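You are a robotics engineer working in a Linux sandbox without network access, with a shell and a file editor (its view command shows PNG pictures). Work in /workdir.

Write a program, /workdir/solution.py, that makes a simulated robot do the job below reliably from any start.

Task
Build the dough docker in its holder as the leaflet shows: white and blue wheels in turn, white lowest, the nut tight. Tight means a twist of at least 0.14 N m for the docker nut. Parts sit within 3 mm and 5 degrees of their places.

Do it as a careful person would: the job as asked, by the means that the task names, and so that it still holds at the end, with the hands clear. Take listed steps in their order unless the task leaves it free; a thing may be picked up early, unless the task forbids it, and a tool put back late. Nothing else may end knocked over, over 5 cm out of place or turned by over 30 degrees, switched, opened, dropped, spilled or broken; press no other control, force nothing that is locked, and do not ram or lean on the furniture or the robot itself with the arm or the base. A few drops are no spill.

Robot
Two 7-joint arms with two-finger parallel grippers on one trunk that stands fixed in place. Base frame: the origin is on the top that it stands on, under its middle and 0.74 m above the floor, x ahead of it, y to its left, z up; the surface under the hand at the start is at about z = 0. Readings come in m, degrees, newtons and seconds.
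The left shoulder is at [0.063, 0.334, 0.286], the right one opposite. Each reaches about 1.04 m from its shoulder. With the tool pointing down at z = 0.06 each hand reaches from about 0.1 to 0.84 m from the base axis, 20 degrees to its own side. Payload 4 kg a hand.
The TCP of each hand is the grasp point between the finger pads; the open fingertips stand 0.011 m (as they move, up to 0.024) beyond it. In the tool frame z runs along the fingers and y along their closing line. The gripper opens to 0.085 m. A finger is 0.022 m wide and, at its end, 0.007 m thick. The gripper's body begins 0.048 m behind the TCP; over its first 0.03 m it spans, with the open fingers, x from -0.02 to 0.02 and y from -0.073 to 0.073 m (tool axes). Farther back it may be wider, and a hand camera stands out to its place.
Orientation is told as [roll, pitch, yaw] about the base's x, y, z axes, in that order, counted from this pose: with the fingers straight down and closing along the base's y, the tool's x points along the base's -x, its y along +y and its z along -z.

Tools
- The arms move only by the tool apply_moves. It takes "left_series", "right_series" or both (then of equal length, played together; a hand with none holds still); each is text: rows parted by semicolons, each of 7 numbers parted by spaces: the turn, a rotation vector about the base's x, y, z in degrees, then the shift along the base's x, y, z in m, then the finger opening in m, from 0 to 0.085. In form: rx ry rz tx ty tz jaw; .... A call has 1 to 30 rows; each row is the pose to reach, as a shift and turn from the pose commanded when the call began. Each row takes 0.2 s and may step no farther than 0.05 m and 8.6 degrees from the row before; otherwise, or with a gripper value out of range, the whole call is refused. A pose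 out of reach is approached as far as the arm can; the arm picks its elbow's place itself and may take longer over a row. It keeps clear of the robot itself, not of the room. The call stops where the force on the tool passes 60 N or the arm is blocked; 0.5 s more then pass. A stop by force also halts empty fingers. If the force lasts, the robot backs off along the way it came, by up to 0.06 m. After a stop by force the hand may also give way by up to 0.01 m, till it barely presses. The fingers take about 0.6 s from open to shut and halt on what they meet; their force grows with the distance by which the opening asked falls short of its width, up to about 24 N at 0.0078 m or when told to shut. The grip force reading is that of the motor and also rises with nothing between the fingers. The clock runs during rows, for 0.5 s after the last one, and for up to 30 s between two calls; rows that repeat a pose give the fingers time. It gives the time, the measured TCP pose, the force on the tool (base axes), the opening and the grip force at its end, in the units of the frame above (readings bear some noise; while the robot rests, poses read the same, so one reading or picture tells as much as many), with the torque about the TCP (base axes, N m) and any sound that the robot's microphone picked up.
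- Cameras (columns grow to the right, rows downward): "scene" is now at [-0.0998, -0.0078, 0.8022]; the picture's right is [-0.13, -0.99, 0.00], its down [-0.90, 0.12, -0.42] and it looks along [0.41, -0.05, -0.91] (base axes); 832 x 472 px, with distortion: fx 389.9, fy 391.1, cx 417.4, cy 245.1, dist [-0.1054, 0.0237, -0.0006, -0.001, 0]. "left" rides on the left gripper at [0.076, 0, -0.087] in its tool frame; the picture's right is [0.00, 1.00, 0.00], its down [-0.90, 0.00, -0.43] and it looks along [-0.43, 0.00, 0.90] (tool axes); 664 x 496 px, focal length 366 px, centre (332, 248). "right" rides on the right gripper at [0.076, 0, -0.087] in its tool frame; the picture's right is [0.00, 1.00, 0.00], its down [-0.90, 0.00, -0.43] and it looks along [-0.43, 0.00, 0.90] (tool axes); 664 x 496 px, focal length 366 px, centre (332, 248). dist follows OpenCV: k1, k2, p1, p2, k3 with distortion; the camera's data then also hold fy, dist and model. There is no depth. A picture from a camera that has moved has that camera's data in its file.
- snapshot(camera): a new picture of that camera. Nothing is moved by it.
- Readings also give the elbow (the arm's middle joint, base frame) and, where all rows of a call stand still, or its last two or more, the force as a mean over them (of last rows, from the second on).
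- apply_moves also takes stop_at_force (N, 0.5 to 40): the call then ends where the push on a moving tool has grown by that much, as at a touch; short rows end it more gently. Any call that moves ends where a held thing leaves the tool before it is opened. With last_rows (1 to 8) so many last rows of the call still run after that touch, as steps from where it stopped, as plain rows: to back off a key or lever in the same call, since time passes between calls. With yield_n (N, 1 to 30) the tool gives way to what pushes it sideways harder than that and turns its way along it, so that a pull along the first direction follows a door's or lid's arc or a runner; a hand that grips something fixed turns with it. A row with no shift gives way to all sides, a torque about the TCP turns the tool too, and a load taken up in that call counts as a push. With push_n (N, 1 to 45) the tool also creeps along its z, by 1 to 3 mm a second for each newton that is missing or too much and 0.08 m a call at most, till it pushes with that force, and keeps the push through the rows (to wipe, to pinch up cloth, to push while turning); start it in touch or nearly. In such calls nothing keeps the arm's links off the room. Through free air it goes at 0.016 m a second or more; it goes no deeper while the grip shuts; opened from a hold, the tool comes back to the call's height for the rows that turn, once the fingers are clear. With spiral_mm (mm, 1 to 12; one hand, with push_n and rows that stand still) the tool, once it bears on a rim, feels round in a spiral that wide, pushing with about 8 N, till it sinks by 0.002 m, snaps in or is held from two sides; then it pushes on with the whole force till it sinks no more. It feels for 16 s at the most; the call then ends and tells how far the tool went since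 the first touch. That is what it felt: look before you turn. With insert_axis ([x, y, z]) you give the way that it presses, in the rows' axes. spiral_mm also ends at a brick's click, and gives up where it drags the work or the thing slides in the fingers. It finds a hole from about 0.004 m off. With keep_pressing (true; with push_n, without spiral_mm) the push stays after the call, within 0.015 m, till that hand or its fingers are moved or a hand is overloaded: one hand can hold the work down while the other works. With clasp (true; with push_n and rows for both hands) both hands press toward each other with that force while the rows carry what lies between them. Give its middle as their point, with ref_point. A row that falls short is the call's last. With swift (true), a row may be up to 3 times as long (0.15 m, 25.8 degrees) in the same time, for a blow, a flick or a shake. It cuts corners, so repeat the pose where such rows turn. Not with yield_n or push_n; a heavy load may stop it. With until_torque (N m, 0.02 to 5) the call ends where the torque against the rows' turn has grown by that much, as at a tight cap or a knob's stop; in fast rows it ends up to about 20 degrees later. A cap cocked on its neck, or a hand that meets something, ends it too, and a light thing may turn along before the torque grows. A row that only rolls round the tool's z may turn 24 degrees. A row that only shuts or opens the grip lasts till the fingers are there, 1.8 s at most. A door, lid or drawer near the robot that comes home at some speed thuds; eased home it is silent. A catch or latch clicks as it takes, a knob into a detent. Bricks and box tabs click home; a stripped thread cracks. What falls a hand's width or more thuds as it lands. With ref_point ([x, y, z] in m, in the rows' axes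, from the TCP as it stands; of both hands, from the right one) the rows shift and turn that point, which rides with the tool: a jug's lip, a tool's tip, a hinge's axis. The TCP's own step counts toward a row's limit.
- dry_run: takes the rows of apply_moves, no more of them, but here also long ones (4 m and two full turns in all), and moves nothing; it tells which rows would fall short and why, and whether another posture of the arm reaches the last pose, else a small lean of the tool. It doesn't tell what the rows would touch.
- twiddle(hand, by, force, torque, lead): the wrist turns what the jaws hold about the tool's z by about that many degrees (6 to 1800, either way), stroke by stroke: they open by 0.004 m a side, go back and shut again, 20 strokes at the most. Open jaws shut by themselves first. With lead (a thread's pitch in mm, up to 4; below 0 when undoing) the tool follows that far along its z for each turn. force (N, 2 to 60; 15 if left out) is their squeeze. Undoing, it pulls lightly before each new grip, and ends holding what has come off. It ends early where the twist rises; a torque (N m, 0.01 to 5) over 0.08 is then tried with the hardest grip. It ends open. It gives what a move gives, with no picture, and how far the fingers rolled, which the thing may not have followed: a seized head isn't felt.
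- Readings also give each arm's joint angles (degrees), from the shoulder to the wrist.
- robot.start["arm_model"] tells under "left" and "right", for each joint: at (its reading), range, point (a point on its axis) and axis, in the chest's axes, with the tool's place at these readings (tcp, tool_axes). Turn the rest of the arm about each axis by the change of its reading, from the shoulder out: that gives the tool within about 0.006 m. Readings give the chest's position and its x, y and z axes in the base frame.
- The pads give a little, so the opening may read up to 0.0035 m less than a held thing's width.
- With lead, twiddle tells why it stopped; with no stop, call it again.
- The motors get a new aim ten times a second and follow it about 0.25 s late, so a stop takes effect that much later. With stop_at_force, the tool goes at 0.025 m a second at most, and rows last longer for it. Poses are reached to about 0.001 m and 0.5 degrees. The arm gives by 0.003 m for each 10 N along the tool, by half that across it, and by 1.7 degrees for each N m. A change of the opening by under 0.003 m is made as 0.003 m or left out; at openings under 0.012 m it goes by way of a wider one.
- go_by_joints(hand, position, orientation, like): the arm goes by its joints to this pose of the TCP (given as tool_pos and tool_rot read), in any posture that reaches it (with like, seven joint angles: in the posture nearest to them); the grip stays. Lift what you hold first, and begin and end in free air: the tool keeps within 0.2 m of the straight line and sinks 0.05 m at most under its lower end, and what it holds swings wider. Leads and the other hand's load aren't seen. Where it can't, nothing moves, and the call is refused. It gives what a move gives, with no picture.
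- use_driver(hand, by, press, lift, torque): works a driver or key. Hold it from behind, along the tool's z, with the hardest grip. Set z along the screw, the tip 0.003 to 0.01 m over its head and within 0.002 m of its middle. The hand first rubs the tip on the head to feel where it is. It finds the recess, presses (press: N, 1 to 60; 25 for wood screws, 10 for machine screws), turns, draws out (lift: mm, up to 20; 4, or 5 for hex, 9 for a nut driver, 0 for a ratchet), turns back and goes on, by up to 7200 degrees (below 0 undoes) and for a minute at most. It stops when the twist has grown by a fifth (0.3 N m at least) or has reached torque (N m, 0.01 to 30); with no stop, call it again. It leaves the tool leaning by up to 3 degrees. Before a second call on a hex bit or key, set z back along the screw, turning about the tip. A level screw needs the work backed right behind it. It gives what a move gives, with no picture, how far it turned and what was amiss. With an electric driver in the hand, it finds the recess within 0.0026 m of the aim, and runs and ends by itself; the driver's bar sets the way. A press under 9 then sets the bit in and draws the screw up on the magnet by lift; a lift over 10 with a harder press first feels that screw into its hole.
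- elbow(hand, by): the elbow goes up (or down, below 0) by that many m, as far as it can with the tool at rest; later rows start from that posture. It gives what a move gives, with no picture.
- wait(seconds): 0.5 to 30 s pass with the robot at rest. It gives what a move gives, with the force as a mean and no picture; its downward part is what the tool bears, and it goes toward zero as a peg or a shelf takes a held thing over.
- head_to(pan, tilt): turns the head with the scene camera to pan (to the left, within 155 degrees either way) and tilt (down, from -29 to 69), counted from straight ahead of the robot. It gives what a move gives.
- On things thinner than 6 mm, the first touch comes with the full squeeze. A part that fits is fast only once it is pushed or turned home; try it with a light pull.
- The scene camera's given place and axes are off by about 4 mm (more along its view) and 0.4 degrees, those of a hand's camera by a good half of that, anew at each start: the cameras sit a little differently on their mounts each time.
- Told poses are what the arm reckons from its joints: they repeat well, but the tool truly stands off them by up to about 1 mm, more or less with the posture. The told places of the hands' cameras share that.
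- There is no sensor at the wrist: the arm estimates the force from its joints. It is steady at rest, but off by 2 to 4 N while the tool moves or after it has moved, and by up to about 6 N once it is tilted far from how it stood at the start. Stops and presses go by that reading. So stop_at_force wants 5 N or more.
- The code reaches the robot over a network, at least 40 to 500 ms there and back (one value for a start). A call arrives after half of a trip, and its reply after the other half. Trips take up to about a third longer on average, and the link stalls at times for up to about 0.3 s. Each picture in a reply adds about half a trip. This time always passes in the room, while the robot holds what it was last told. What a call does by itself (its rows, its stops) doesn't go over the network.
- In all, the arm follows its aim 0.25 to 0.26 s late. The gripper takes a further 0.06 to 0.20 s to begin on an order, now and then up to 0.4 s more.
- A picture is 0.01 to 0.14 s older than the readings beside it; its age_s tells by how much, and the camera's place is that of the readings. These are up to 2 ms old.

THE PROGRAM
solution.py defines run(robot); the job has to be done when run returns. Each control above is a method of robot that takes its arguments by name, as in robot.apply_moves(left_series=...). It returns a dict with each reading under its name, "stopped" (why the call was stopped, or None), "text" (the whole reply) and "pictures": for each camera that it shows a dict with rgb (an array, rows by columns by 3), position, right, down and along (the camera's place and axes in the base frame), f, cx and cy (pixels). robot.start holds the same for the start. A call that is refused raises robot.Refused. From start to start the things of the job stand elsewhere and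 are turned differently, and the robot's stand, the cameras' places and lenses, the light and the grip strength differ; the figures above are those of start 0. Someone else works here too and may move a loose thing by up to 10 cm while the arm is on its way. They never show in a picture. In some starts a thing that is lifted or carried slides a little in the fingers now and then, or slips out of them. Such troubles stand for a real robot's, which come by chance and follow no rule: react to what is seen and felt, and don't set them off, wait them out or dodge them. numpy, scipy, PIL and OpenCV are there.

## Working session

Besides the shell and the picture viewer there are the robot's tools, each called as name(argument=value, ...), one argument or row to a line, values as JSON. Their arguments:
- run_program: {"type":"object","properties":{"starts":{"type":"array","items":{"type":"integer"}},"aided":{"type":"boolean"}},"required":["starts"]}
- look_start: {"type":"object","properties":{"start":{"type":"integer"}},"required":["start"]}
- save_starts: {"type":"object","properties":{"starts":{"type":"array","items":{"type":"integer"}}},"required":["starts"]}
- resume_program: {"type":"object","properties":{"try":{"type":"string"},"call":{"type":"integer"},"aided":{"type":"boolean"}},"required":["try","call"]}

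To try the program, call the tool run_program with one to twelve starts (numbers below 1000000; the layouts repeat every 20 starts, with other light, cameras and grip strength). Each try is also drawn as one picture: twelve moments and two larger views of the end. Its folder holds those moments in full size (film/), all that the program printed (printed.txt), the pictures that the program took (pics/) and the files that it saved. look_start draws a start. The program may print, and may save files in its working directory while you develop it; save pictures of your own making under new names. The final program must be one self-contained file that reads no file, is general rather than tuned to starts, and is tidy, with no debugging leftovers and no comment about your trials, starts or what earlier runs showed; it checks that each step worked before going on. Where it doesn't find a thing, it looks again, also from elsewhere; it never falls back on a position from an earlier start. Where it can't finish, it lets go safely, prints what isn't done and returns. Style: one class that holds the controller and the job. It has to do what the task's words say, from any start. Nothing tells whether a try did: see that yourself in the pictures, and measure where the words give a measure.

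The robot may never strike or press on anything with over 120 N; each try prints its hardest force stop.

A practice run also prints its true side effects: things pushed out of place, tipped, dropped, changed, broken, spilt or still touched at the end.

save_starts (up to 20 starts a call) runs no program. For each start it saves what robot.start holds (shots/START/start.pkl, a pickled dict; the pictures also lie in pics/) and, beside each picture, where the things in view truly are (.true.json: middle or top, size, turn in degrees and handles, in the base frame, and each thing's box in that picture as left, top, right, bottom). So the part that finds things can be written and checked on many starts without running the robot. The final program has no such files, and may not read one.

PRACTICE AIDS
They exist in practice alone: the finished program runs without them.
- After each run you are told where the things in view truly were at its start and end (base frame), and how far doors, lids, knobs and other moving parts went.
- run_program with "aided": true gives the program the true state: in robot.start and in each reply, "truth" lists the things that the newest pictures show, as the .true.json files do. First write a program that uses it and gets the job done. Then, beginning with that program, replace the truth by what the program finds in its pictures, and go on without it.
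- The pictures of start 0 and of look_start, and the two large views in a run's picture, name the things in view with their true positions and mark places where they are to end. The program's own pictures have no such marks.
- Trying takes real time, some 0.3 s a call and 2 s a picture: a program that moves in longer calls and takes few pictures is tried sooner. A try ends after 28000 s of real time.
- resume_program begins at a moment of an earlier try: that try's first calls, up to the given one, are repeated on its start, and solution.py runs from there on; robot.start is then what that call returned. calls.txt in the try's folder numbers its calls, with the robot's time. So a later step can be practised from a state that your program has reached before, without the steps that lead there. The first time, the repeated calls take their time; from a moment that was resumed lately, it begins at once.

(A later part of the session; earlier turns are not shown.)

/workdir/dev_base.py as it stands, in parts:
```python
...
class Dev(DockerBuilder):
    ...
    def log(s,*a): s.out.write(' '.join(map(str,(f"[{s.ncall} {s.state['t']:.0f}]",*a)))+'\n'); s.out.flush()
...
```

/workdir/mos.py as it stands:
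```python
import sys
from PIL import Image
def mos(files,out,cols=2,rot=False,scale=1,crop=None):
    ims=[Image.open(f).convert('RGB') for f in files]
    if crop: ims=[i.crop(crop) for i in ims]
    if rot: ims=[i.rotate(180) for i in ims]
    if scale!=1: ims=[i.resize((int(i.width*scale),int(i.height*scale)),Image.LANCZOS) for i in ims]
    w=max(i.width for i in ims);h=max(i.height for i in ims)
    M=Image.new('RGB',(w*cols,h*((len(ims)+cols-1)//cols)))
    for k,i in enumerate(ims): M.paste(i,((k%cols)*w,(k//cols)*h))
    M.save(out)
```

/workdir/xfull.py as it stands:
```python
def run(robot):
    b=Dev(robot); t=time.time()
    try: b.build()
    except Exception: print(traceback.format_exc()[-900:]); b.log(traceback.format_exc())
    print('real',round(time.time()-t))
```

run_program(
  starts=[7,14,11],
  aided=true,
)

```text
start 7: the program ran to its end; ended at 674 s after 309 calls; force stops 0; side effects: none; picture: runs/011_start7/film.png
truly, at the start (base frame, m): end disc middle [0.168, -0.356, 0.004], turned 78.0 degrees; white pin wheel middle [0.109, -0.067, 0.005], turned 78.0 degrees; wheel spacer middle [0.333, -0.367, 0.005], turned -40.0 degrees; blue pin wheel middle [0.23, 0.188, 0.005], turned -179.0 degrees; wheel spacer middle [0.149, 0.094, 0.005], turned -106.0 degrees; white pin wheel middle [0.363, 0.025, 0.005], turned -38.0 degrees; wheel spacer middle [0.295, -0.093, 0.005], turned 149.0 degrees; blue pin wheel middle [0.486, 0.189, 0.005], turned -161.0 degrees; wheel spacer middle [0.201, -0.188, 0.005], turned -112.0 degrees; white pin wheel middle [0.055, 0.136, 0.005], turned -112.0 degrees; wheel spacer middle [0.255, -0.344, 0.005], turned 77.0 degrees; blue pin wheel middle [0.468, 0.076, 0.005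], turned 27.0 degrees; end disc middle [0.24, -0.012, 0.004], turned -169.0 degrees; docker nut middle [0.259, -0.252, 0.006], turned 97.0 degrees; docker frame middle [0.345, -0.172, 0.097], turned -90.0 degrees; leaflet middle [0.562, -0.197, 0.133], turned -87.0 degrees
truly, at the end (base frame, m): end disc middle [0.345, -0.082, 0.159], turned 36.0 degrees; white pin wheel middle [0.345, -0.082, 0.09], turned 78.0 degrees; blue pin wheel middle [0.345, -0.082, 0.071], turned 156.0 degrees; white pin wheel middle [0.345, -0.082, 0.051], turned -45.0 degrees; blue pin wheel middle [0.345, -0.082, 0.11], turned 155.0 degrees; white pin wheel middle [0.345, -0.082, 0.13], turned -136.0 degrees; blue pin wheel middle [0.345, -0.082, 0.15], turned -23.0 degrees; docker nut middle [0.345, -0.082, 0.172], turned -134.0 degrees
The dough docker is built and its nut is tight.
real 1861

start 14: the program ran to its end; ended at 697 s after 331 calls; force stops 0; side effects: none; picture: runs/011_start14/film.png
truly, at the start (base frame, m): end disc middle [0.176, 0.243, 0.004], turned -38.0 degrees; white pin wheel middle [0.156, -0.112, 0.005], turned 144.0 degrees; wheel spacer middle [0.145, 0.183, 0.005], turned 39.0 degrees; blue pin wheel middle [0.364, 0.209, 0.005], turned -91.0 degrees; wheel spacer middle [0.19, 0.296, 0.005], turned -27.0 degrees; white pin wheel middle [0.365, 0.341, 0.005], turned -36.0 degrees; wheel spacer middle [0.069, -0.212, 0.005], turned 50.0 degrees; blue pin wheel middle [0.179, 0.397, 0.005], turned -4.0 degrees; wheel spacer middle [0.258, 0.167, 0.005], turned -57.0 degrees; white pin wheel middle [0.135, -0.003, 0.005], turned 9.0 degrees; wheel spacer middle [0.263, 0.056, 0.005], turned 35.0 degrees; blue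 pin wheel middle [0.413, 0.12, 0.005], turned -91.0 degrees; end disc middle [0.212, 0.05, 0.004], turned 4.0 degrees; docker nut middle [0.23, -0.122, 0.006], turned 173.0 degrees; docker frame middle [0.345, -0.022, 0.097], turned -90.0 degrees; leaflet middle [0.566, 0.05, 0.133], turned -89.0 degrees
truly, at the end (base frame, m): end disc middle [0.345, 0.067, 0.159], turned -41.0 degrees; white pin wheel middle [0.345, 0.067, 0.051], turned -170.0 degrees; blue pin wheel middle [0.345, 0.067, 0.11], turned -68.0 degrees; white pin wheel middle [0.345, 0.067, 0.13], turned -45.0 degrees; blue pin wheel middle [0.345, 0.067, 0.15], turned -23.0 degrees; white pin wheel middle [0.345, 0.067, 0.09], turned 15.0 degrees; blue pin wheel middle [0.345, 0.067, 0.071], turned -117.0 degrees; docker nut middle [0.345, 0.067, 0.172], turned -174.0 degrees
Not done: the controller broke the call off; the robot may have moved. Still to go on the axle: nut.
real 2308

start 11: the program ran to its end; ended at 573 s after 347 calls; force stops 0; side effects: none; picture: runs/011_start11/film.png
truly, at the start (base frame, m): end disc middle [0.41, -0.072, 0.004], turned -87.0 degrees; white pin wheel middle [0.129, 0.159, 0.005], turned 165.0 degrees; wheel spacer middle [0.19, -0.424, 0.005], turned 91.0 degrees; blue pin wheel middle [0.274, -0.11, 0.005], turned 147.0 degrees; wheel spacer middle [0.411, -0.125, 0.005], turned 147.0 degrees; white pin wheel middle [0.376, 0.015, 0.005], turned -20.0 degrees; wheel spacer middle [0.277, -0.293, 0.005], turned -178.0 degrees; blue pin wheel middle [0.23, 0.153, 0.005], turned -146.0 degrees; wheel spacer middle [0.298, -0.426, 0.005], turned -148.0 degrees; white pin wheel middle [0.278, 0.004, 0.005], turned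 -28.0 degrees; wheel spacer middle [0.105, -0.163, 0.005], turned -99.0 degrees; blue pin wheel middle [0.387, 0.121, 0.005], turned 124.0 degrees; end disc middle [0.273, -0.363, 0.004], turned -122.0 degrees; docker nut middle [0.248, -0.199, 0.006], turned -170.0 degrees; leaflet middle [0.555, -0.193, 0.133], turned -93.0 degrees; docker frame middle [0.345, -0.222, 0.097], turned -90.0 degrees
truly, at the end (base frame, m): white pin wheel middle [0.345, -0.132, 0.13], turned 99.0 degrees; wheel spacer middle [0.346, -0.133, 0.14], turned 63.0 degrees; blue pin wheel middle [0.268, -0.102, 0.005], turned 154.0 degrees; white pin wheel middle [0.345, -0.133, 0.09], turned -43.0 degrees; wheel spacer middle [0.346, -0.133, 0.12], turned -22.0 degrees; blue pin wheel middle [0.346, -0.133, 0.071], turned 159.0 degrees; white pin wheel middle [0.345, -0.132, 0.051], turned -42.0 degrees; blue pin wheel middle [0.346, -0.133, 0.11], turned 66.0 degrees; end disc middle [0.273, -0.363, 0.004], turned -122.0 degrees; docker nut middle [0.248, -0.199, 0.006], turned -170.0 degrees
Not done: no blue wheel could be found and taken. Still to go on the axle: blue wheel, end disc, nut.
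real 1053
```

```bash
cd /workdir; cat > lg.sh <<'E'
#!/bin/bash
# show only the unusual lines of a log
grep -v -E "\]   tip \[|on True|seated .* True|load True|fail 0 OK" runs/$1/log.txt | cut -c1-${2:-200}
E
chmod +x lg.sh; for r in 011_start7 011_start14 011_start11; do echo == $r; ./lg.sh $r 190; ls -l --time-style=full-iso runs/$r/*.pkl | awk '{print $7}' | cut -c1-8 | sed -n '1p;$p'; done
```

```text
== 011_start7
[4 10] survey [346.6, -82.0] [ 0.4654 -0.2     2.625 ] {'end disc': 2, 'white wheel': 3, 'blue wheel': 3, 'spacer': 5, 'nut': 1}
[19 45] calibrated right {'right': ([3.0, -0.8, -2.5], [0.22, 0.14, -0.18]), 'scene': ([-1.8, 4.1, -6.0], [0.34, 0.1, 0.08])} holder [344.9, -82.8] {'end disc': 2, 'white wheel': 3, 'blue wh
[141 234] calibrated left {'right': ([3.0, -0.8, -2.5], [0.22, 0.14, -0.18]), 'scene': ([-1.8, 4.1, -6.0], [0.34, 0.1, 0.08]), 'left': ([0.7, 0.5, 1.8], [-0.09, 0.19, -0.14])} holder [344.9,
[198 325] take right white wheel [53.6, 138.0] moved [1.3, -2.4] yaw -153 tilt 0 room 43 fail 0 no 0.068
[223 363] SET DOWN right
[295 481]    apply_moves STOP row 9 (left hand): force changed by as much as was asked; the commanded pose now lies on the row's line, as fa [0.3454, -0.0824, 0.1991] [2.1, 0.7, 1.1] []
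[299 485]    apply_moves STOP row 5 (left hand): force changed by as much as was asked; the commanded pose now lies on the row's line, as fa [0.3446, -0.0827, 0.1977] [2.8, 0.4, 1.0] []
[300 534]    twiddle   [0.3453, -0.0821, 0.1959] [1.4, 0.8, 0.0] ['fingers rolled: 720.0', 'strokes: 5']
[302 593]    twiddle   [0.3452, -0.0826, 0.1929] [1.5, 1.9, -1.4] ['fingers rolled: 720.0', 'strokes: 5']
[304 662]    twiddle STOP the twist at the wrist rose to the torque asked for [0.3445, -0.0834, 0.1915] [3.9, 1.1, 0.9] ['fingers rolled: 701.0', 'strokes: 6']
11:30:08
12:00:56
== 011_start14
[4 10] survey [354.6, 67.6] [0.4798 0.0504 1.2   ] {'end disc': 2, 'white wheel': 3, 'blue wheel': 3, 'spacer': 5, 'nut': 1}
[19 36] calibrated left {'left': ([2.9, 1.0, -2.2], [-0.38, -0.18, -0.33]), 'scene': ([-1.0, -3.3, 1.3], [-0.6, 0.09, 0.45])} holder [345.8, 66.8] {'end disc': 2, 'white wheel': 3, 'blue whe
[39 79] take left white wheel [136.3, -4.2] moved [-2.9, 15.9] yaw 176 tilt 0 room 28 fail 0 no 0.0676
[41 81] take left white wheel [133.4, 11.8] moved [0.0, 0.0] yaw 175 tilt 0 room 25 fail 2 no 0.0676
[144 242] calibrated right {'left': ([2.9, 1.0, -2.2], [-0.38, -0.18, -0.33]), 'scene': ([-1.0, -3.3, 1.3], [-0.6, 0.09, 0.45]), 'right': ([0.2, 1.1, -5.5], [0.06, 0.11, 0.34])} holder [345.
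[202 333] take left white wheel [365.0, 342.0] moved [1.5, -1.6] yaw -139 tilt 0 room 54 fail 0 no 0.0684
[240 389] take left blue wheel [178.9, 397.5] moved [1.4, -1.8] yaw 176 tilt -25 room 45 fail 0 no 0.068
[247 398] SET DOWN left
[255 413] take left blue wheel [320.0, 280.0] moved [-0.1, -0.8] yaw -158 tilt 0 room 58 fail 0 no 0.0688
[281 448]    apply_moves STOP row 5 (right hand): the held thing left the tool; the commanded pose is now the measured one [0.1754, 0.2431, 0.1671] [1.4, -0.8, -3.2] []
[284 452]   on False
[285 453] SEARCH end disc
[287 457] search -> True
[308 487] take right nut [230.8, -123.0] moved [-1.1, 1.7] yaw 160 tilt 0 room 13 fail 0 no 0.0384
[324 506]    apply_moves STOP row 5 (right hand): force changed by as much as was asked; the commanded pose now lies on the row's line, as f [0.3459, 0.0678, 0.1979] [3.5, 0.8, -0.3] []
[325 566]    twiddle   [0.3451, 0.0673, 0.1959] [2.4, 1.5, 0.0] ['fingers rolled: 720.0', 'strokes: 6']
[327 627]    twiddle   [0.3446, 0.0674, 0.1934] [3.6, -1.5, -0.2] ['fingers rolled: 720.0', 'strokes: 6']
[329 628] REFUSED twiddle the controller broke the call off; the robot may have moved
11:30:08
11:45:13
== 011_start11
[4 8] survey [350.0, -129.0] [ 0.465  -0.1856 -2.625 ] {'end disc': 2, 'white wheel': 3, 'blue wheel': 3, 'spacer': 5, 'nut': 1}
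[19 38] calibrated right {'right': ([0.7, 2.8, 2.2], [-0.11, 0.09, -0.19]), 'scene': ([-0.5, -0.0, 4.7], [-0.15, 0.29, 0.28])} holder [344.6, -132.3] {'end disc': 2, 'white wheel': 3, 'blue 
[140 245] calibrated left {'right': ([0.7, 2.8, 2.2], [-0.11, 0.09, -0.19]), 'scene': ([-0.5, -0.0, 4.7], [-0.15, 0.29, 0.28]), 'left': ([-1.7, -0.4, -0.8], [-0.31, 0.12, 0.0])} holder [344.
[198 356] take right white wheel [130.2, 158.1] moved [-1.9, 0.9] yaw -120 tilt 0 room 38 fail 0 no 0.0688
[223 394] SET DOWN right
[251 444]    apply_moves STOP row 3 (right hand): force changed by as much as was asked; the commanded pose now lies on the row's line, as f [0.2761, -0.108, 0.0457] [-3.0, 2.1, 3.7] []
[253 446] take right blue wheel [273.5, -110.4] moved [0.1, 0.4] yaw -10 tilt 0 room 5 fail 0.5 no 0.0681
[257 450]    apply_moves STOP row 2 (right hand): force changed by as much as was asked; the commanded pose now lies on the row's line, as f [0.2744, -0.1097, 0.0439] [-3.7, 0.7, 5.6] []
[259 451] take right blue wheel [273.6, -110.0] moved [0.2, 0.2] yaw -11 tilt 0 room 5 fail 1.0 no 0.0681
[263 455]    apply_moves STOP row 2 (right hand): force changed by as much as was asked; the commanded pose now lies on the row's line, as f [0.2742, -0.1091, 0.0439] [-1.3, -0.1, 5.7] []
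[265 456] take right blue wheel [273.8, -109.8] moved [-0.1, 0.1] yaw -11 tilt 0 room 5 fail 1.5 no 0.0681
[269 460]    apply_moves STOP row 3 (right hand): force changed by as much as was asked; the commanded pose now lies on the row's line, as f [0.2759, -0.1087, 0.0433] [-4.0, -0.6, 4.2] []
[271 462] take right blue wheel [273.6, -109.8] moved [0.1, 0.0] yaw -11 tilt 0 room 5 fail 2.0 no 0.0681
[279 471] take right blue wheel [273.7, -109.7] moved [-0.4, -0.3] yaw -11 tilt -8 room 21 fail 3.0 no 0.0681
[281 472] take right blue wheel [273.3, -110.0] moved [-1.7, 3.1] yaw -11 tilt -8 room 21 fail 3.0 no 0.0681
[289 483] take right blue wheel [271.6, -106.9] moved [-0.0, -0.3] yaw -8 tilt -8 room 23 fail 4.0 no 0.0683
[289 483] SEARCH blue wheel
[346 570] search -> False
11:30:08
11:47:25
```

```bash
cd /workdir; ls runs/011_start11/d02[5-8]*.png | xargs -n1 basename | tr '\n' ' '; ls runs/011_start14/d02[7-9]*.png runs/011_start14/d00[34]*.png | xargs -n1 basename | tr '\n' ' '; python3 -c "
from mos import *;import glob
g=lambda p: glob.glob(p)[0]
mos([g('runs/011_start11/d0252*png'),g('runs/011_start11/d0276*png'),g('runs/011_start11/d0281*png'),g('runs/011_start14/d0041*png'),g('runs/011_start14/d0287*png'),g('runs/011_start11/d0291*png')],'/tmp/a.png',3,scale=0.75)"; grep -A12 "^\[27[0-9] " runs/011_start14/log.txt | cut -c1-150 | head -16
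```

```text
d0252_take_up_right.png d0255_take_up_right.png d0258_take_up_right.png d0261_take_up_right.png d0264_take_up_right.png d0267_take_up_right.png d0270_take_up_right.png d0273_take_up_right.png d0276_take_up_right.png d0281_take_up_right.png d0283_take_up_right.png d0286_take_up_right.png d0036_on_axle_left.png d0039_take_up_left.png d0041_take_up_left.png d0043_take_up_left.png d0046_take_up_left.png d0272_on_axle_left.png d0276_take_up_right.png d0279_take_up_right.png d0287_search_scene.png d0290_take_up_right.png d0293_take_up_right.png d0298_onto_tip_right.png [272 433] seated 11 blue wheel True 
[281 448]    apply_moves STOP row 5 (right hand): the held thing left the tool; the commanded pose is now the measured one [0.1754, 0.2431, 0.1671] [1
[281 448] take right end disc [175.4, 243.5] moved [0.2, -0.0] yaw 172 tilt 0 room 31 fail 0 OK 0.0
[284 452]   on False
[285 453] SEARCH end disc
[287 457] search -> True
[295 471] take right end disc [182.0, 259.0] moved [-0.4, 0.9] yaw 169 tilt 0 room 28 fail 0 OK 0.0293
[298 474]   load True [-0.5, -0.0, 21.2] -> [-1.2, -0.4, 21.8] 0 0.0293
[298 474]   tip [345.1, 68.6]
[300 478]   on True
[305 482] seated 12 end disc True 
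[308 487] take right nut [230.8, -123.0] moved [-1.1, 1.7] yaw 160 tilt 0 room 13 fail 0 no 0.0384
[315 495] take right nut [229.7, -121.3] moved [-0.1, -0.0] yaw 160 tilt 0 room 12 fail 0 OK 0.026Traceback (most recent call last):
  File "<string>", line 4, in <module>
    mos([g('runs/011_start11/d0252*png'),g('runs/011_start11/d0276*png'),g('runs/011_start11/d0281*png'),g('runs/011_start14/d0041*png'),g('runs/011_start14/d0287*png'),g('runs/011_start11/d0291*png')],'/tmp/a.png',3,scale=0.75)
                                                                                                                                                                         ~^^^^^^^^^^^^^^^^^^^^^^^^^^^^^^
  File "<string>", line 3, in <lambda>
    g=lambda p: glob.glob(p)[0]
                ~~~~~~~~~~~~^^^
IndexError: list index out of range
```

View /tmp/a.png

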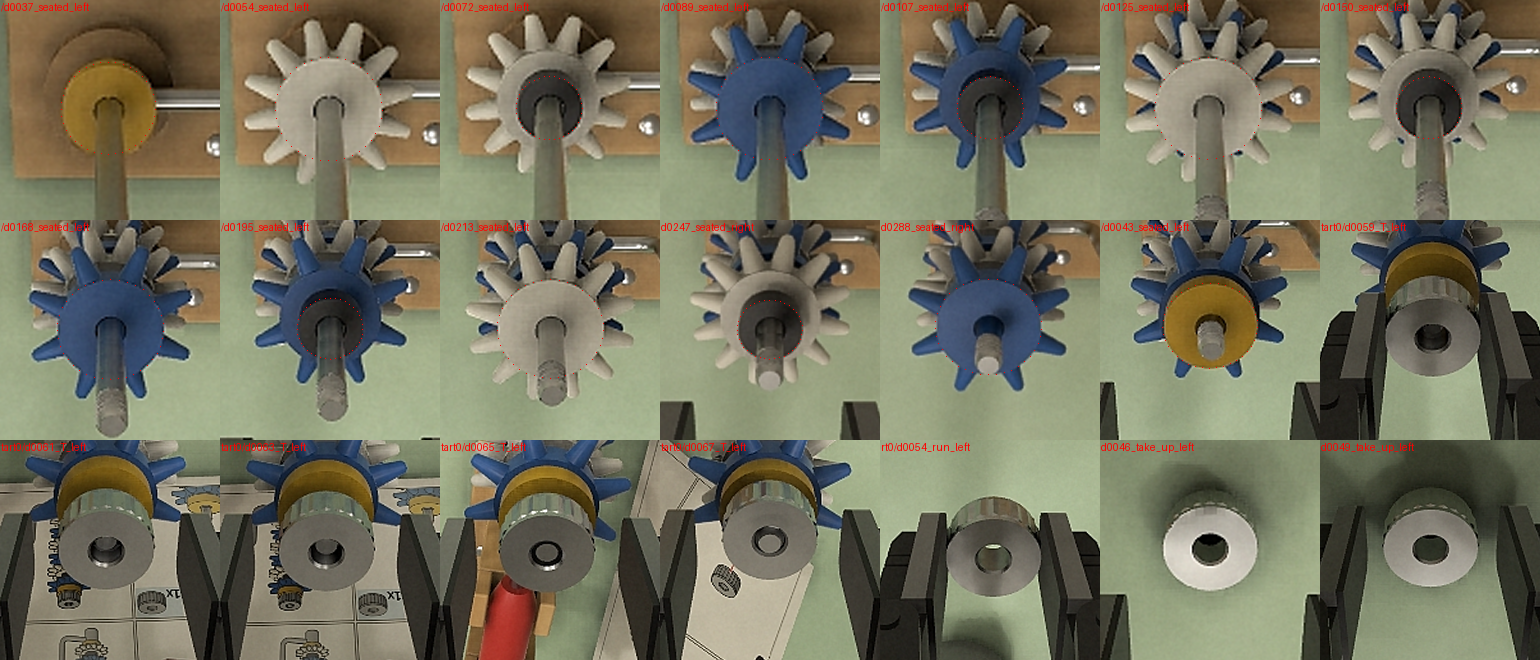

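```bash
cd /workdir && wc -l core.py dev_base.py xfull.py off.py && sed -n 1,420p core.py
```

```text
 1110 core.py
   56 dev_base.py
    5 xfull.py
   37 off.py
 1208 total
"""Builds the dough docker in its holder: end disc, six wheels with spacers, end disc, nut.

Lengths are in metres, angles in degrees and places in the base frame unless said otherwise.
"""
import cv2
import numpy as np
from scipy import ndimage
from scipy.optimize import least_squares, minimize
from scipy.spatial.transform import Rotation


class Item:
    """A record of named values."""

    def __init__(self, **values):
        vars(self).update(values)


# The kit. face: radius of the flat top; reach: radius over the pins; tone: its colour class.
PARTS = {
    "end disc": Item(face=0.0151, reach=0.015, height=0.008, pins=0, tone="yellow"),
    "white wheel": Item(face=0.0171, reach=0.028, height=0.010, pins=12, tone="grey"),
    "blue wheel": Item(face=0.0171, reach=0.028, height=0.010, pins=8, tone="blue"),
    "spacer": Item(face=0.0105, reach=0.0105, height=0.010, pins=0, tone="grey"),
    "nut": Item(face=0.013, reach=0.013, height=0.012, pins=0, tone="grey"),
}
STACK = ["end disc", "white wheel", "spacer", "blue wheel", "spacer", "white wheel", "spacer",
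         "blue wheel", "spacer", "white wheel", "spacer", "blue wheel", "end disc"]
BORE = 0.00495          # radius of the parts' holes at their chamfer
SHOULDER_Z = 0.038      # the stack begins here
TIP_Z = 0.179           # top of the axle
TIP_RIMS = [(0.0031, 0, 0), (0.00385, -0.002, -1), (0.0039, -0.0125, 1)]     # end face, taper, end of thread
NUT_TOP = 0.178         # top of the nut when it is home
PITCH = 0.00125
TIGHTEN = 0.22          # N m; 0.14 counts as tight
KIT_RADIUS = 0.47       # things farther from the axle than this belong to other kits

# Solids as (middle, half size, rounding about the upright), about the axle's foot.
HOLDER = [((0, -0.0695, 0.007), (0.035, 0.102, 0.007), 0),       # base plate
          ((0, -0.122, 0.053), (0.021, 0.045, 0.053), 0),        # cradle
          ((0, -0.138, 0.097), (0.013, 0.060, 0.013), 0),        # handle
          ((0, -0.045, 0.051), (0.004, 0.040, 0.051), 0),        # crank
          ((0, 0, 0.019), (0, 0, 0.019), 0.020),                 # socket
          ((0, 0, TIP_Z / 2), (0, 0, TIP_Z / 2), 0.005)]         # axle
# The head's mast as (backward lean, middle, half size, rounding), in the base frame.
MAST = [(0, (0, 0, 0.04), (0, 0, 0.04), 0.052),
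        (0, (-0.015, 0, 0.088), (0.088, 0.026, 0.014), 0),
        (13, (-0.09, 0, 0.40), (0.005, 0, 0.32), 0.024)]
LEAFLET = Item(width=0.42, length=0.306, lean=30)

HANDS = ("left", "right")
TOOL_DOWN = np.diag([-1.0, 1.0, -1.0])
UP = np.array([0.0, 0.0, 1.0])
UPPER_ARM, FOREARM, WRIST_TO_TCP = 0.4208, 0.3143, 0.3095
CAMERA = (0.076, 0, -0.087)      # the hand's camera, in the tool's axes
PARKED = (0, -25, 0, 84, 0, 65, 0)      # joint angles that keep an arm high above the other one's work
OPEN = 0.085
TRAVEL_Z = 0.235        # TCP height at which a held part clears the axle
HOVER = 0.045           # height over the grip from which a part is looked at
PALM = 0.042            # the axle's tip may come this far behind the TCP
# Ways to hold the fingers, as (tilt, offset of the part along the pads), the better groups first.
STANCES = [[(0, 0)],
           [(0, -0.004), (0, 0.004), (8, 0), (-8, 0), (8, 0.004), (-8, -0.004)],
           [(16, 0), (-16, 0), (16, 0.005), (-16, -0.005), (25, 0), (-25, 0), (35, 0)]]
# Where a hole is tried, about the seen tip: on it, then on two rings round it.
PECKS = [np.zeros(2)] * 2 + [radius * np.array([np.cos(angle), np.sin(angle)])
                             for radius, count in ((0.0018, 6), (0.0036, 10))
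                             for angle in np.arange(count) * 2 * np.pi / count]


class Stuck(Exception):
    """A step could not be done."""


class DockerBuilder:
    """The controller (arm model, clearance, motion, vision) and the job."""

    def __init__(self, robot):
        self.robot = robot
        self.state = robot.start
        self.arms = {hand: self.read_arm_model(hand) for hand in HANDS}
        self.aim = {hand: self.tool_pose(hand) for hand in HANDS}
        self.jaw = {hand: OPEN for hand in HANDS}
        self.held = {hand: None for hand in HANDS}
        self.mounts = {}        # camera -> correction of its told place
        self.holder = None      # x, y, yaw of the axle's foot
        self.leaflet = None     # x, y, yaw of the middle of its lower edge
        self.clutter = None     # distance field of walls and other people's things
        self.tip = None         # x, y of the axle's tip
        self.parts = []         # loose parts as last seen
        self.placed = 0         # how many of STACK are on the axle

    # ------------------------------------------------------------------ geometry

    @staticmethod
    def turn(axis, degrees):
        return Rotation.from_euler(axis, degrees, degrees=True).as_matrix()

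    def attitude(self, yaw, tilt=0.0):
        """Tool axes for a yaw and a tilt about the fingers' closing line."""
        return self.turn("z", yaw) @ self.turn("y", tilt) @ TOOL_DOWN

    @staticmethod
    def circle(radius, count, z=0.0):
        angle = np.arange(count) * 2 * np.pi / count
        return np.stack([radius * np.cos(angle), radius * np.sin(angle), np.full(count, z)], -1)

    @staticmethod
    def grid(*axes):
        return np.stack(np.meshgrid(*axes, indexing="ij"), -1).astype(float)

    @staticmethod
    def placed_at(poses, points):
        """Points of a thing that stands on the table, for one or many (x, y, yaw)."""
        x, y, yaw = np.moveaxis(np.asarray(poses)[..., None, :], -1, 0)
        cos, sin = np.cos(np.radians(yaw)), np.sin(np.radians(yaw))
        u, v, w = np.asarray(points, float).T
        return np.stack([x + cos * u - sin * v, y + sin * u + cos * v, w + 0 * x], -1)

    @staticmethod
    def finger_reach(gap):
        """How far the fingertips stand beyond the TCP at this opening."""
        return np.sqrt(0.057 ** 2 - (gap / 2 - 0.005) ** 2) - 0.0325

    def stack_top(self, count=None):
        count = self.placed if count is None else count
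        return SHOULDER_Z + sum(PARTS[kind].height for kind in STACK[:count])

    # ------------------------------------------------------------------ arm model

    def read_arm_model(self, hand):
        model = self.state["arm_model"][hand]
        axes, origin = np.array(self.state["chest axes"]).T, np.array(self.state["chest position"])
        joint_axes = np.array(model["axis"]) @ axes.T
        points = np.array(model["point"]) @ axes.T + origin
        return Item(at=np.array(model["at"]), limits=np.array(model["range"]), points=points,
                    axes=joint_axes / np.linalg.norm(joint_axes, axis=1, keepdims=True),
                    tcp=axes @ model["tcp"] + origin, tool=axes @ np.array(model["tool_axes"]).T,
                    shoulder=np.r_[points[0, :2], points[1, 2]], sense=np.sign(joint_axes[0, 2]))

    def forward(self, hand, joints):
        """TCP, tool axes, joint points and joint axes for rows of joint angles."""
        arm = self.arms[hand]
        change = np.radians(np.atleast_2d(joints) - arm.at)
        rot, shift = np.tile(np.eye(3), (len(change), 1, 1)), 0.0
        points, axes = [], []
        for i in range(7):
            points.append(rot @ arm.points[i] + shift)
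            axes.append(rot @ arm.axes[i])
            rot = rot @ Rotation.from_rotvec(np.outer(change[:, i], arm.axes[i])).as_matrix()
            shift = points[-1] - rot @ arm.points[i]
        return rot @ arm.tcp + shift, rot @ arm.tool, np.stack(points, 1), np.stack(axes, 1)

    def inverse(self, hand, places, attitudes):
        """Elbow-up joint angles for rows of tool poses, and which of them can be reached."""
        arm = self.arms[hand]
        places = np.reshape(places, (-1, 3))
        attitudes = np.broadcast_to(attitudes, (len(places), 3, 3))
        x, y, z = (places - WRIST_TO_TCP * attitudes[:, :, 2] - arm.shoulder).T
        span, bearing = np.sqrt(x * x + y * y + z * z), np.arctan2(y, x)
        elbow = np.arccos(np.clip((span ** 2 - UPPER_ARM ** 2 - FOREARM ** 2)
                                  / (2 * UPPER_ARM * FOREARM), -1, 0.99))
        pitch = np.arctan2(np.hypot(x, y), z) - np.arctan2(FOREARM * np.sin(elbow),
                                                           UPPER_ARM + FOREARM * np.cos(elbow))
        outward = np.cos(bearing) * attitudes[:, 0, 2] + np.sin(bearing) * attitudes[:, 1, 2]
        yaw = np.arctan2(-attitudes[:, 0, 1], attitudes[:, 1, 1])
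        joints = np.degrees(np.stack(
            [arm.sense * bearing, pitch, 0 * x, elbow, 0 * x, np.pi - pitch - elbow - np.arcsin(outward),
             (arm.sense * (yaw - bearing)) % (2 * np.pi) - np.pi], 1))
        freedom = np.array([1, 1, 0.1, 1, 1, 1, 1])
        for _ in range(15):
            tcp, tool, points, axes = self.forward(hand, joints)
            error = np.c_[places - tcp, 0.3 * Rotation.from_matrix(attitudes @ tool.swapaxes(1, 2)).as_rotvec()]
            miss = np.linalg.norm(error, axis=1)
            if miss.max() < 1e-4:
                break
            jac = np.concatenate([np.cross(axes, tcp[:, None] - points), 0.3 * axes], 2).swapaxes(1, 2) * freedom
            step = freedom * (jac.swapaxes(1, 2) @ np.linalg.solve(
                jac @ jac.swapaxes(1, 2) + 2e-5 * np.eye(6), error[..., None]))[..., 0]
            joints += np.degrees(step * np.minimum(1, 0.3 / (np.abs(step).max(1, keepdims=True) + 1e-9)))
        slack = np.minimum(joints - arm.limits[:, 0], arm.limits[:, 1] - joints) - [5, 5, 5, 2, 5, 5, 6]
        return joints, (miss < 5e-4) & (slack.min(1) > 0) & (joints[:, 3] > 22) & (np.abs(joints[:, 4]) < 80)

    def body(self, hand, joints, gap, load=None):
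        """Balls (middles for each row of joint angles, radii) that cover arm, hand and load."""
        tip, balls = self.finger_reach(gap), []
        for side in (-1, 1):
            balls += [(x, side * (gap / 2 + 0.0035), tip - 0.0035, 0.004) for x in (-0.0075, 0, 0.0075)]
            balls += [(x, side * (gap / 2 + 0.0065), tip - back, 0.008)
                      for x in (-0.004, 0.004) for back in (0.013, 0.025, 0.038)]
            balls += [(x, side * y, z, 0.014) for x in (-0.006, 0.006) for y, z in
                      np.linspace((gap / 2 + 0.024, tip - 0.05), (0.052 + gap / 10, -0.07), 3)]
            balls += [(0, side * 0.018, -0.072, 0.028), (0.055, side * 0.025, -0.165, 0.032)]
        balls += [(0, 0, -back, 0.04 if back < 0.14 else 0.047) for back in np.arange(0.105, 0.29, 0.03)]
        balls += [(0.081, 0, -0.098, 0.023), (0.052, 0, -0.11, 0.02)]
        if load:
            rim = self.circle(PARTS[load.kind].reach - 0.005, 8) @ self.attitude(0, load.tilt) + load.middle
            balls += [(*point, 0.0055) for point in rim]
        balls = np.array(balls)
        tcp, tool, points, _ = self.forward(hand, joints)
        links = [points[:, a] + share * (points[:, b] - points[:, a])
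                 for a, b, shares in ((1, 3, (0.42, 0.56, 0.7, 0.85, 1)), (3, 5, (0.2, 0.4, 0.6, 0.8, 1)))
                 for share in shares]
        middles = np.concatenate([tcp[:, None] + balls[:, :3] @ tool.swapaxes(1, 2), np.stack(links, 1)], 1)
        return middles, np.r_[balls[:, 3], np.full(len(links), 0.056)]

    def standing_body(self, hand, joints=None):
        """The same for an arm at rest, with the root of its upper arm."""
        joints = self.joints(hand) if joints is None else joints
        middles, radii = self.body(hand, joints, self.gap(hand))
        shoulder, elbow = self.arms[hand].shoulder, self.forward(hand, joints)[2][0, 3]
        root = [shoulder + share * (elbow - shoulder) for share in (0, 0.14, 0.28)]
        return np.r_[middles[0], root], np.r_[radii, 0.058, 0.058, 0.058]

    # ------------------------------------------------------------------ clearance

    def solids(self):
        """The fixed things as (axes, middle, half size, rounding)."""
        solids = [(self.turn("y", -lean), *solid) for lean, *solid in MAST]
        solids += [(np.eye(3), (*arm.shoulder[:2], 0.165), (0, 0, 0.165), 0.05) for arm in self.arms.values()]
        if self.holder is None:
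            return solids + [(np.eye(3), (0.6, 0, 0.12), (0.4, 1, 0.12), 0)]
        shapes = list(HOLDER)
        if self.placed:
            shapes.append(((0, 0, self.stack_top() / 2), (0, 0, self.stack_top() / 2), 0.029))
        solids += [(self.turn("z", self.holder[2]), self.placed_at(self.holder, [middle])[0], half, rounding)
                   for middle, half, rounding in shapes]
        if self.leaflet is not None:
            axes = self.turn("z", self.leaflet[2]) @ self.turn("y", LEAFLET.lean)
            middle = np.r_[self.leaflet[:2], 0] + axes @ (0.03, 0, LEAFLET.length / 2)
            solids.append((axes, middle, (0.03, LEAFLET.width / 2, LEAFLET.length / 2), 0))
        return solids

    def distance(self, points, parts=()):
        """From these points to the nearest fixed thing, or to one of these loose parts."""
        solids = self.solids()
        for part in parts:
            solids.append((np.eye(3), (*part.xy, part.top / 2), (0, 0, part.top / 2), PARTS[part.kind].reach))
        distance = np.ones(points.shape[:-1])
        for axes, middle, half, rounding in solids:
            x, y, z = np.moveaxis(np.maximum(np.abs((points - middle) @ axes) - half, 0), -1, 0)
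            distance = np.minimum(distance, np.hypot(np.maximum(np.hypot(x, y) - rounding, 0), z))
        if self.clutter is not None:
            cells = np.moveaxis((points - self.clutter.origin) / self.clutter.cell, -1, 0)
            distance = np.minimum(distance, ndimage.map_coordinates(self.clutter.field, cells, order=1, mode="nearest"))
        return distance

    def clearance(self, hand, joints, gap, load=None, parts=(), planning=False):
        """The least distance between the arm and anything but the table, for rows of joint angles.

        In planning, the other arm is taken to be parked.
        """
        middles, radii = self.body(hand, joints, gap, load)
        distance = self.distance(middles, parts)
        other = self.other(hand)
        for middle, radius in zip(*self.standing_body(other, self.park_joints(other) if planning else None)):
            if radius > 0.03:
                distance = np.minimum(distance, np.linalg.norm(middles - middle, axis=-1) - radius - 0.008)
            elif radius > 0.013 and not planning:
                distance = np.minimum(distance, np.linalg.norm(middles - middle, axis=-1) - radius - 0.03)
        return (distance - radii).min(1)

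    # ------------------------------------------------------------------ readings and motion

    @staticmethod
    def other(hand):
        return HANDS[1 - HANDS.index(hand)]

    def tool_pose(self, hand):
        return np.array(self.state[hand + "_tool_pos"]), self.turn("xyz", self.state[hand + "_tool_rot"]) @ TOOL_DOWN

    def joints(self, hand):
        return np.array(self.state[hand + "_joint angles"])

    def gap(self, hand):
        return self.state[hand + "_finger_gap"]

    def call(self, control, **arguments):
        reply = getattr(self.robot, control)(**arguments)
        self.state = {**self.state, **reply}
        return reply

    def slide(self, hand, place=None, attitude=None, jaw=None, step=0.03, rest=0, **options):
        """Moves the tool along a straight line. Tells whether it got there without a stop."""
        start, start_attitude = self.aim[hand]
        place = start if place is None else np.array(place, float)
        attitude = start_attitude if attitude is None else attitude
        if jaw is not None:
            self.jaw[hand] = float(np.clip(jaw, 0, OPEN))
        shift = place - start
        spin = Rotation.from_matrix(attitude @ start_attitude.T).as_rotvec(degrees=True)
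        length = np.linalg.norm(shift)
        count = int(np.clip(np.ceil(max(length / step, np.linalg.norm(spin) / 6)), 1, 30 - rest))
        shares = np.r_[np.arange(1, count + 1) / count, np.ones(rest)]
        rows = "; ".join(" ".join(f"{value:.5f}" for value in (*spin * share, *shift * share, self.jaw[hand]))
                         for share in shares)
        stopped = self.call("apply_moves", **{hand + "_series": rows}, **options)["stopped"]
        reached = self.tool_pose(hand)[0]
        if stopped and length > 1e-4:
            place = start + shift * ((reached - start) @ shift) / length ** 2
        off = np.linalg.norm(reached - place)
        self.aim[hand] = (reached if stopped and off > 0.002 else place), attitude
        return not stopped and off < 0.004

    @staticmethod
    def drawn_back(place, attitude, z):
        """The place on the tool's own axis at this height."""
        along = attitude[..., 2]
        return place + along * np.asarray((z - place[..., 2]) / along[..., 2])[..., None]

    def rise(self, hand):
        """Draws the tool back along its own axis to the height at which it can travel."""
        place, attitude = self.aim[hand]
        if place[2] < TRAVEL_Z - 0.002:
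            self.slide(hand, self.drawn_back(place, attitude, TRAVEL_Z))

    def park_joints(self, hand):
        return np.array(PARKED, float)

    def route_slack(self, hand, route):
        """By how much a way through these joint angles is clearer than it should be."""
        path = np.concatenate([np.linspace(a, b, 30) for a, b in zip([self.joints(hand)] + route, route)])
        room = self.clearance(hand, path, self.gap(hand), self.held[hand])
        return room.min() - min(room[0], room[-1], 0.02) + 0.004

    def go(self, hand, goal):
        """Takes the arm to these joint angles, by a detour where the direct way isn't clear."""
        for _ in range(3):
            here = self.joints(hand)
            routes = [[goal]]
            for lift in ([0, -10, 0, 0, 0, 10, 0], [0, -20, 0, 0, 0, 20, 0], [0, -20, 0, 20, 0, 0, 0]):
                routes += [[here + share * (goal - here) + lift, goal] for share in (0.5, 0.15, 0.85)]
                routes.append([here + lift, goal + lift, goal])
            routes += [[np.r_[self.park_joints(hand)[:6], wrist], goal] for wrist in (here[6], goal[6])]
            slacks = []
            while routes[len(slacks):] and max(slacks, default=-1) < 0:
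                slacks.append(self.route_slack(hand, routes[len(slacks)]))
            if max(slacks) < -0.008:
                return False
            if all(self.go_straight(hand, stop) for stop in routes[np.argmax(slacks)]):
                return True
        return False

    def go_straight(self, hand, joints, pose=None):
        place, attitude = pose or (value[0] for value in self.forward(hand, joints)[:2])
        angles = Rotation.from_matrix(attitude @ TOOL_DOWN).as_euler("xyz", degrees=True)
        try:
            stopped = self.call("go_by_joints", hand=hand, position=place.tolist(), orientation=angles.tolist(),
                                like=joints.tolist())["stopped"]
        except self.robot.Refused:
            return False
        arrived = not stopped and np.linalg.norm(self.tool_pose(hand)[0] - place) < 0.003
        self.aim[hand] = (place, attitude) if arrived else self.tool_pose(hand)
        return arrived

    def travel(self, hand, place, attitude):
        """Takes the hand to a pose in free air, with the other arm out of the way."""
        joints, reachable = self.inverse(hand, place, attitude)
        return bool(reachable[0]) and self.park(self.other(hand)) and self.go(hand, joints[0])

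    def approach(self, hand, place, attitude, jaw=None):
        """Takes the hand to a pose: straight if that is near and clear, else over the top."""
        start, start_attitude = self.aim[hand]
        spin = Rotation.from_matrix(attitude @ start_attitude.T).as_rotvec()
        if np.linalg.norm(place - start) < 0.15 and np.linalg.norm(spin) < 0.8:
            shares = np.linspace(0, 1, 12)[:, None]
            joints, reachable = self.inverse(hand, start + shares * (place - start),
                                             Rotation.from_rotvec(shares * spin).as_matrix() @ start_attitude)
            room = self.clearance(hand, joints, max(self.jaw[hand], self.gap(hand)), self.held[hand], self.parts)
            if (reachable.all() and np.abs(np.diff(np.r_[[self.joints(hand)], joints], axis=0)).max() < 30
                    and room.min() > min(room[0], room[-1], 0.012) - 0.002):
                return self.slide(hand, place, attitude, jaw)
        self.rise(hand)
        above = self.drawn_back(place, attitude, max(place[2], TRAVEL_Z))
        if not self.travel(hand, above, attitude):
            return False
        return self.slide(hand, place, attitude, jaw)

    def parked(self, hand):
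        return np.abs(self.joints(hand) - self.park_joints(hand))[[0, 1, 3, 5]].max() < 8

    def park(self, hand):
        if self.parked(hand):
            return True
        self.rise(hand)
        goal = self.park_joints(hand)
        goal[6] = np.clip(self.joints(hand)[6], -90, 90)
        return self.go(hand, goal)

    def holds(self, hand):
        """Whether the fingers are still held apart by the part they took."""
        load = self.held[hand]
        if load is None:
            return False
        shape = PARTS[load.kind]
        return (-0.007 if shape.pins else -0.003) < self.gap(hand) - 2 * shape.reach < 0.003

    # ------------------------------------------------------------------ cameras

    def take(self, camera):
        return self.develop(camera, self.call("snapshot", camera=camera)["pictures"][camera])

    def develop(self, camera, shot):
        """A picture with its camera's data and its colours as they differ from the table's."""
        rgb = shot["rgb"].astype(np.float32)
        logs = np.log(cv2.GaussianBlur(rgb, (0, 0), 0.8) + 4)
        red, blue, light = logs[..., 0] - logs[..., 1], logs[..., 2] - logs[..., 1], logs.mean(2)
        table = (red + blue < -0.2) & (np.abs(red + 0.1) < 0.2) & (np.abs(blue + 0.25) < 0.25) & (light > 4)
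        if not table.any():
            table = light > 0
        for _ in range(3):
            red, blue = red - np.median(red[table]), blue - np.median(blue[table])
            table = np.hypot(red, blue) <= max(0.05, np.hypot(red, blue).min())
        light -= np.median(light[table])

        def ramp(value, zero, one):
            return np.clip((value - zero) / (one - zero), 0, 1).astype(np.float32)

        dark = ramp(light, -0.75, -1.05)
        plain = ramp(np.abs(red - blue), 0.26, 0.18) * ramp(red + blue, 0.62, 0.48) * ramp(red, -0.13, -0.05)
```

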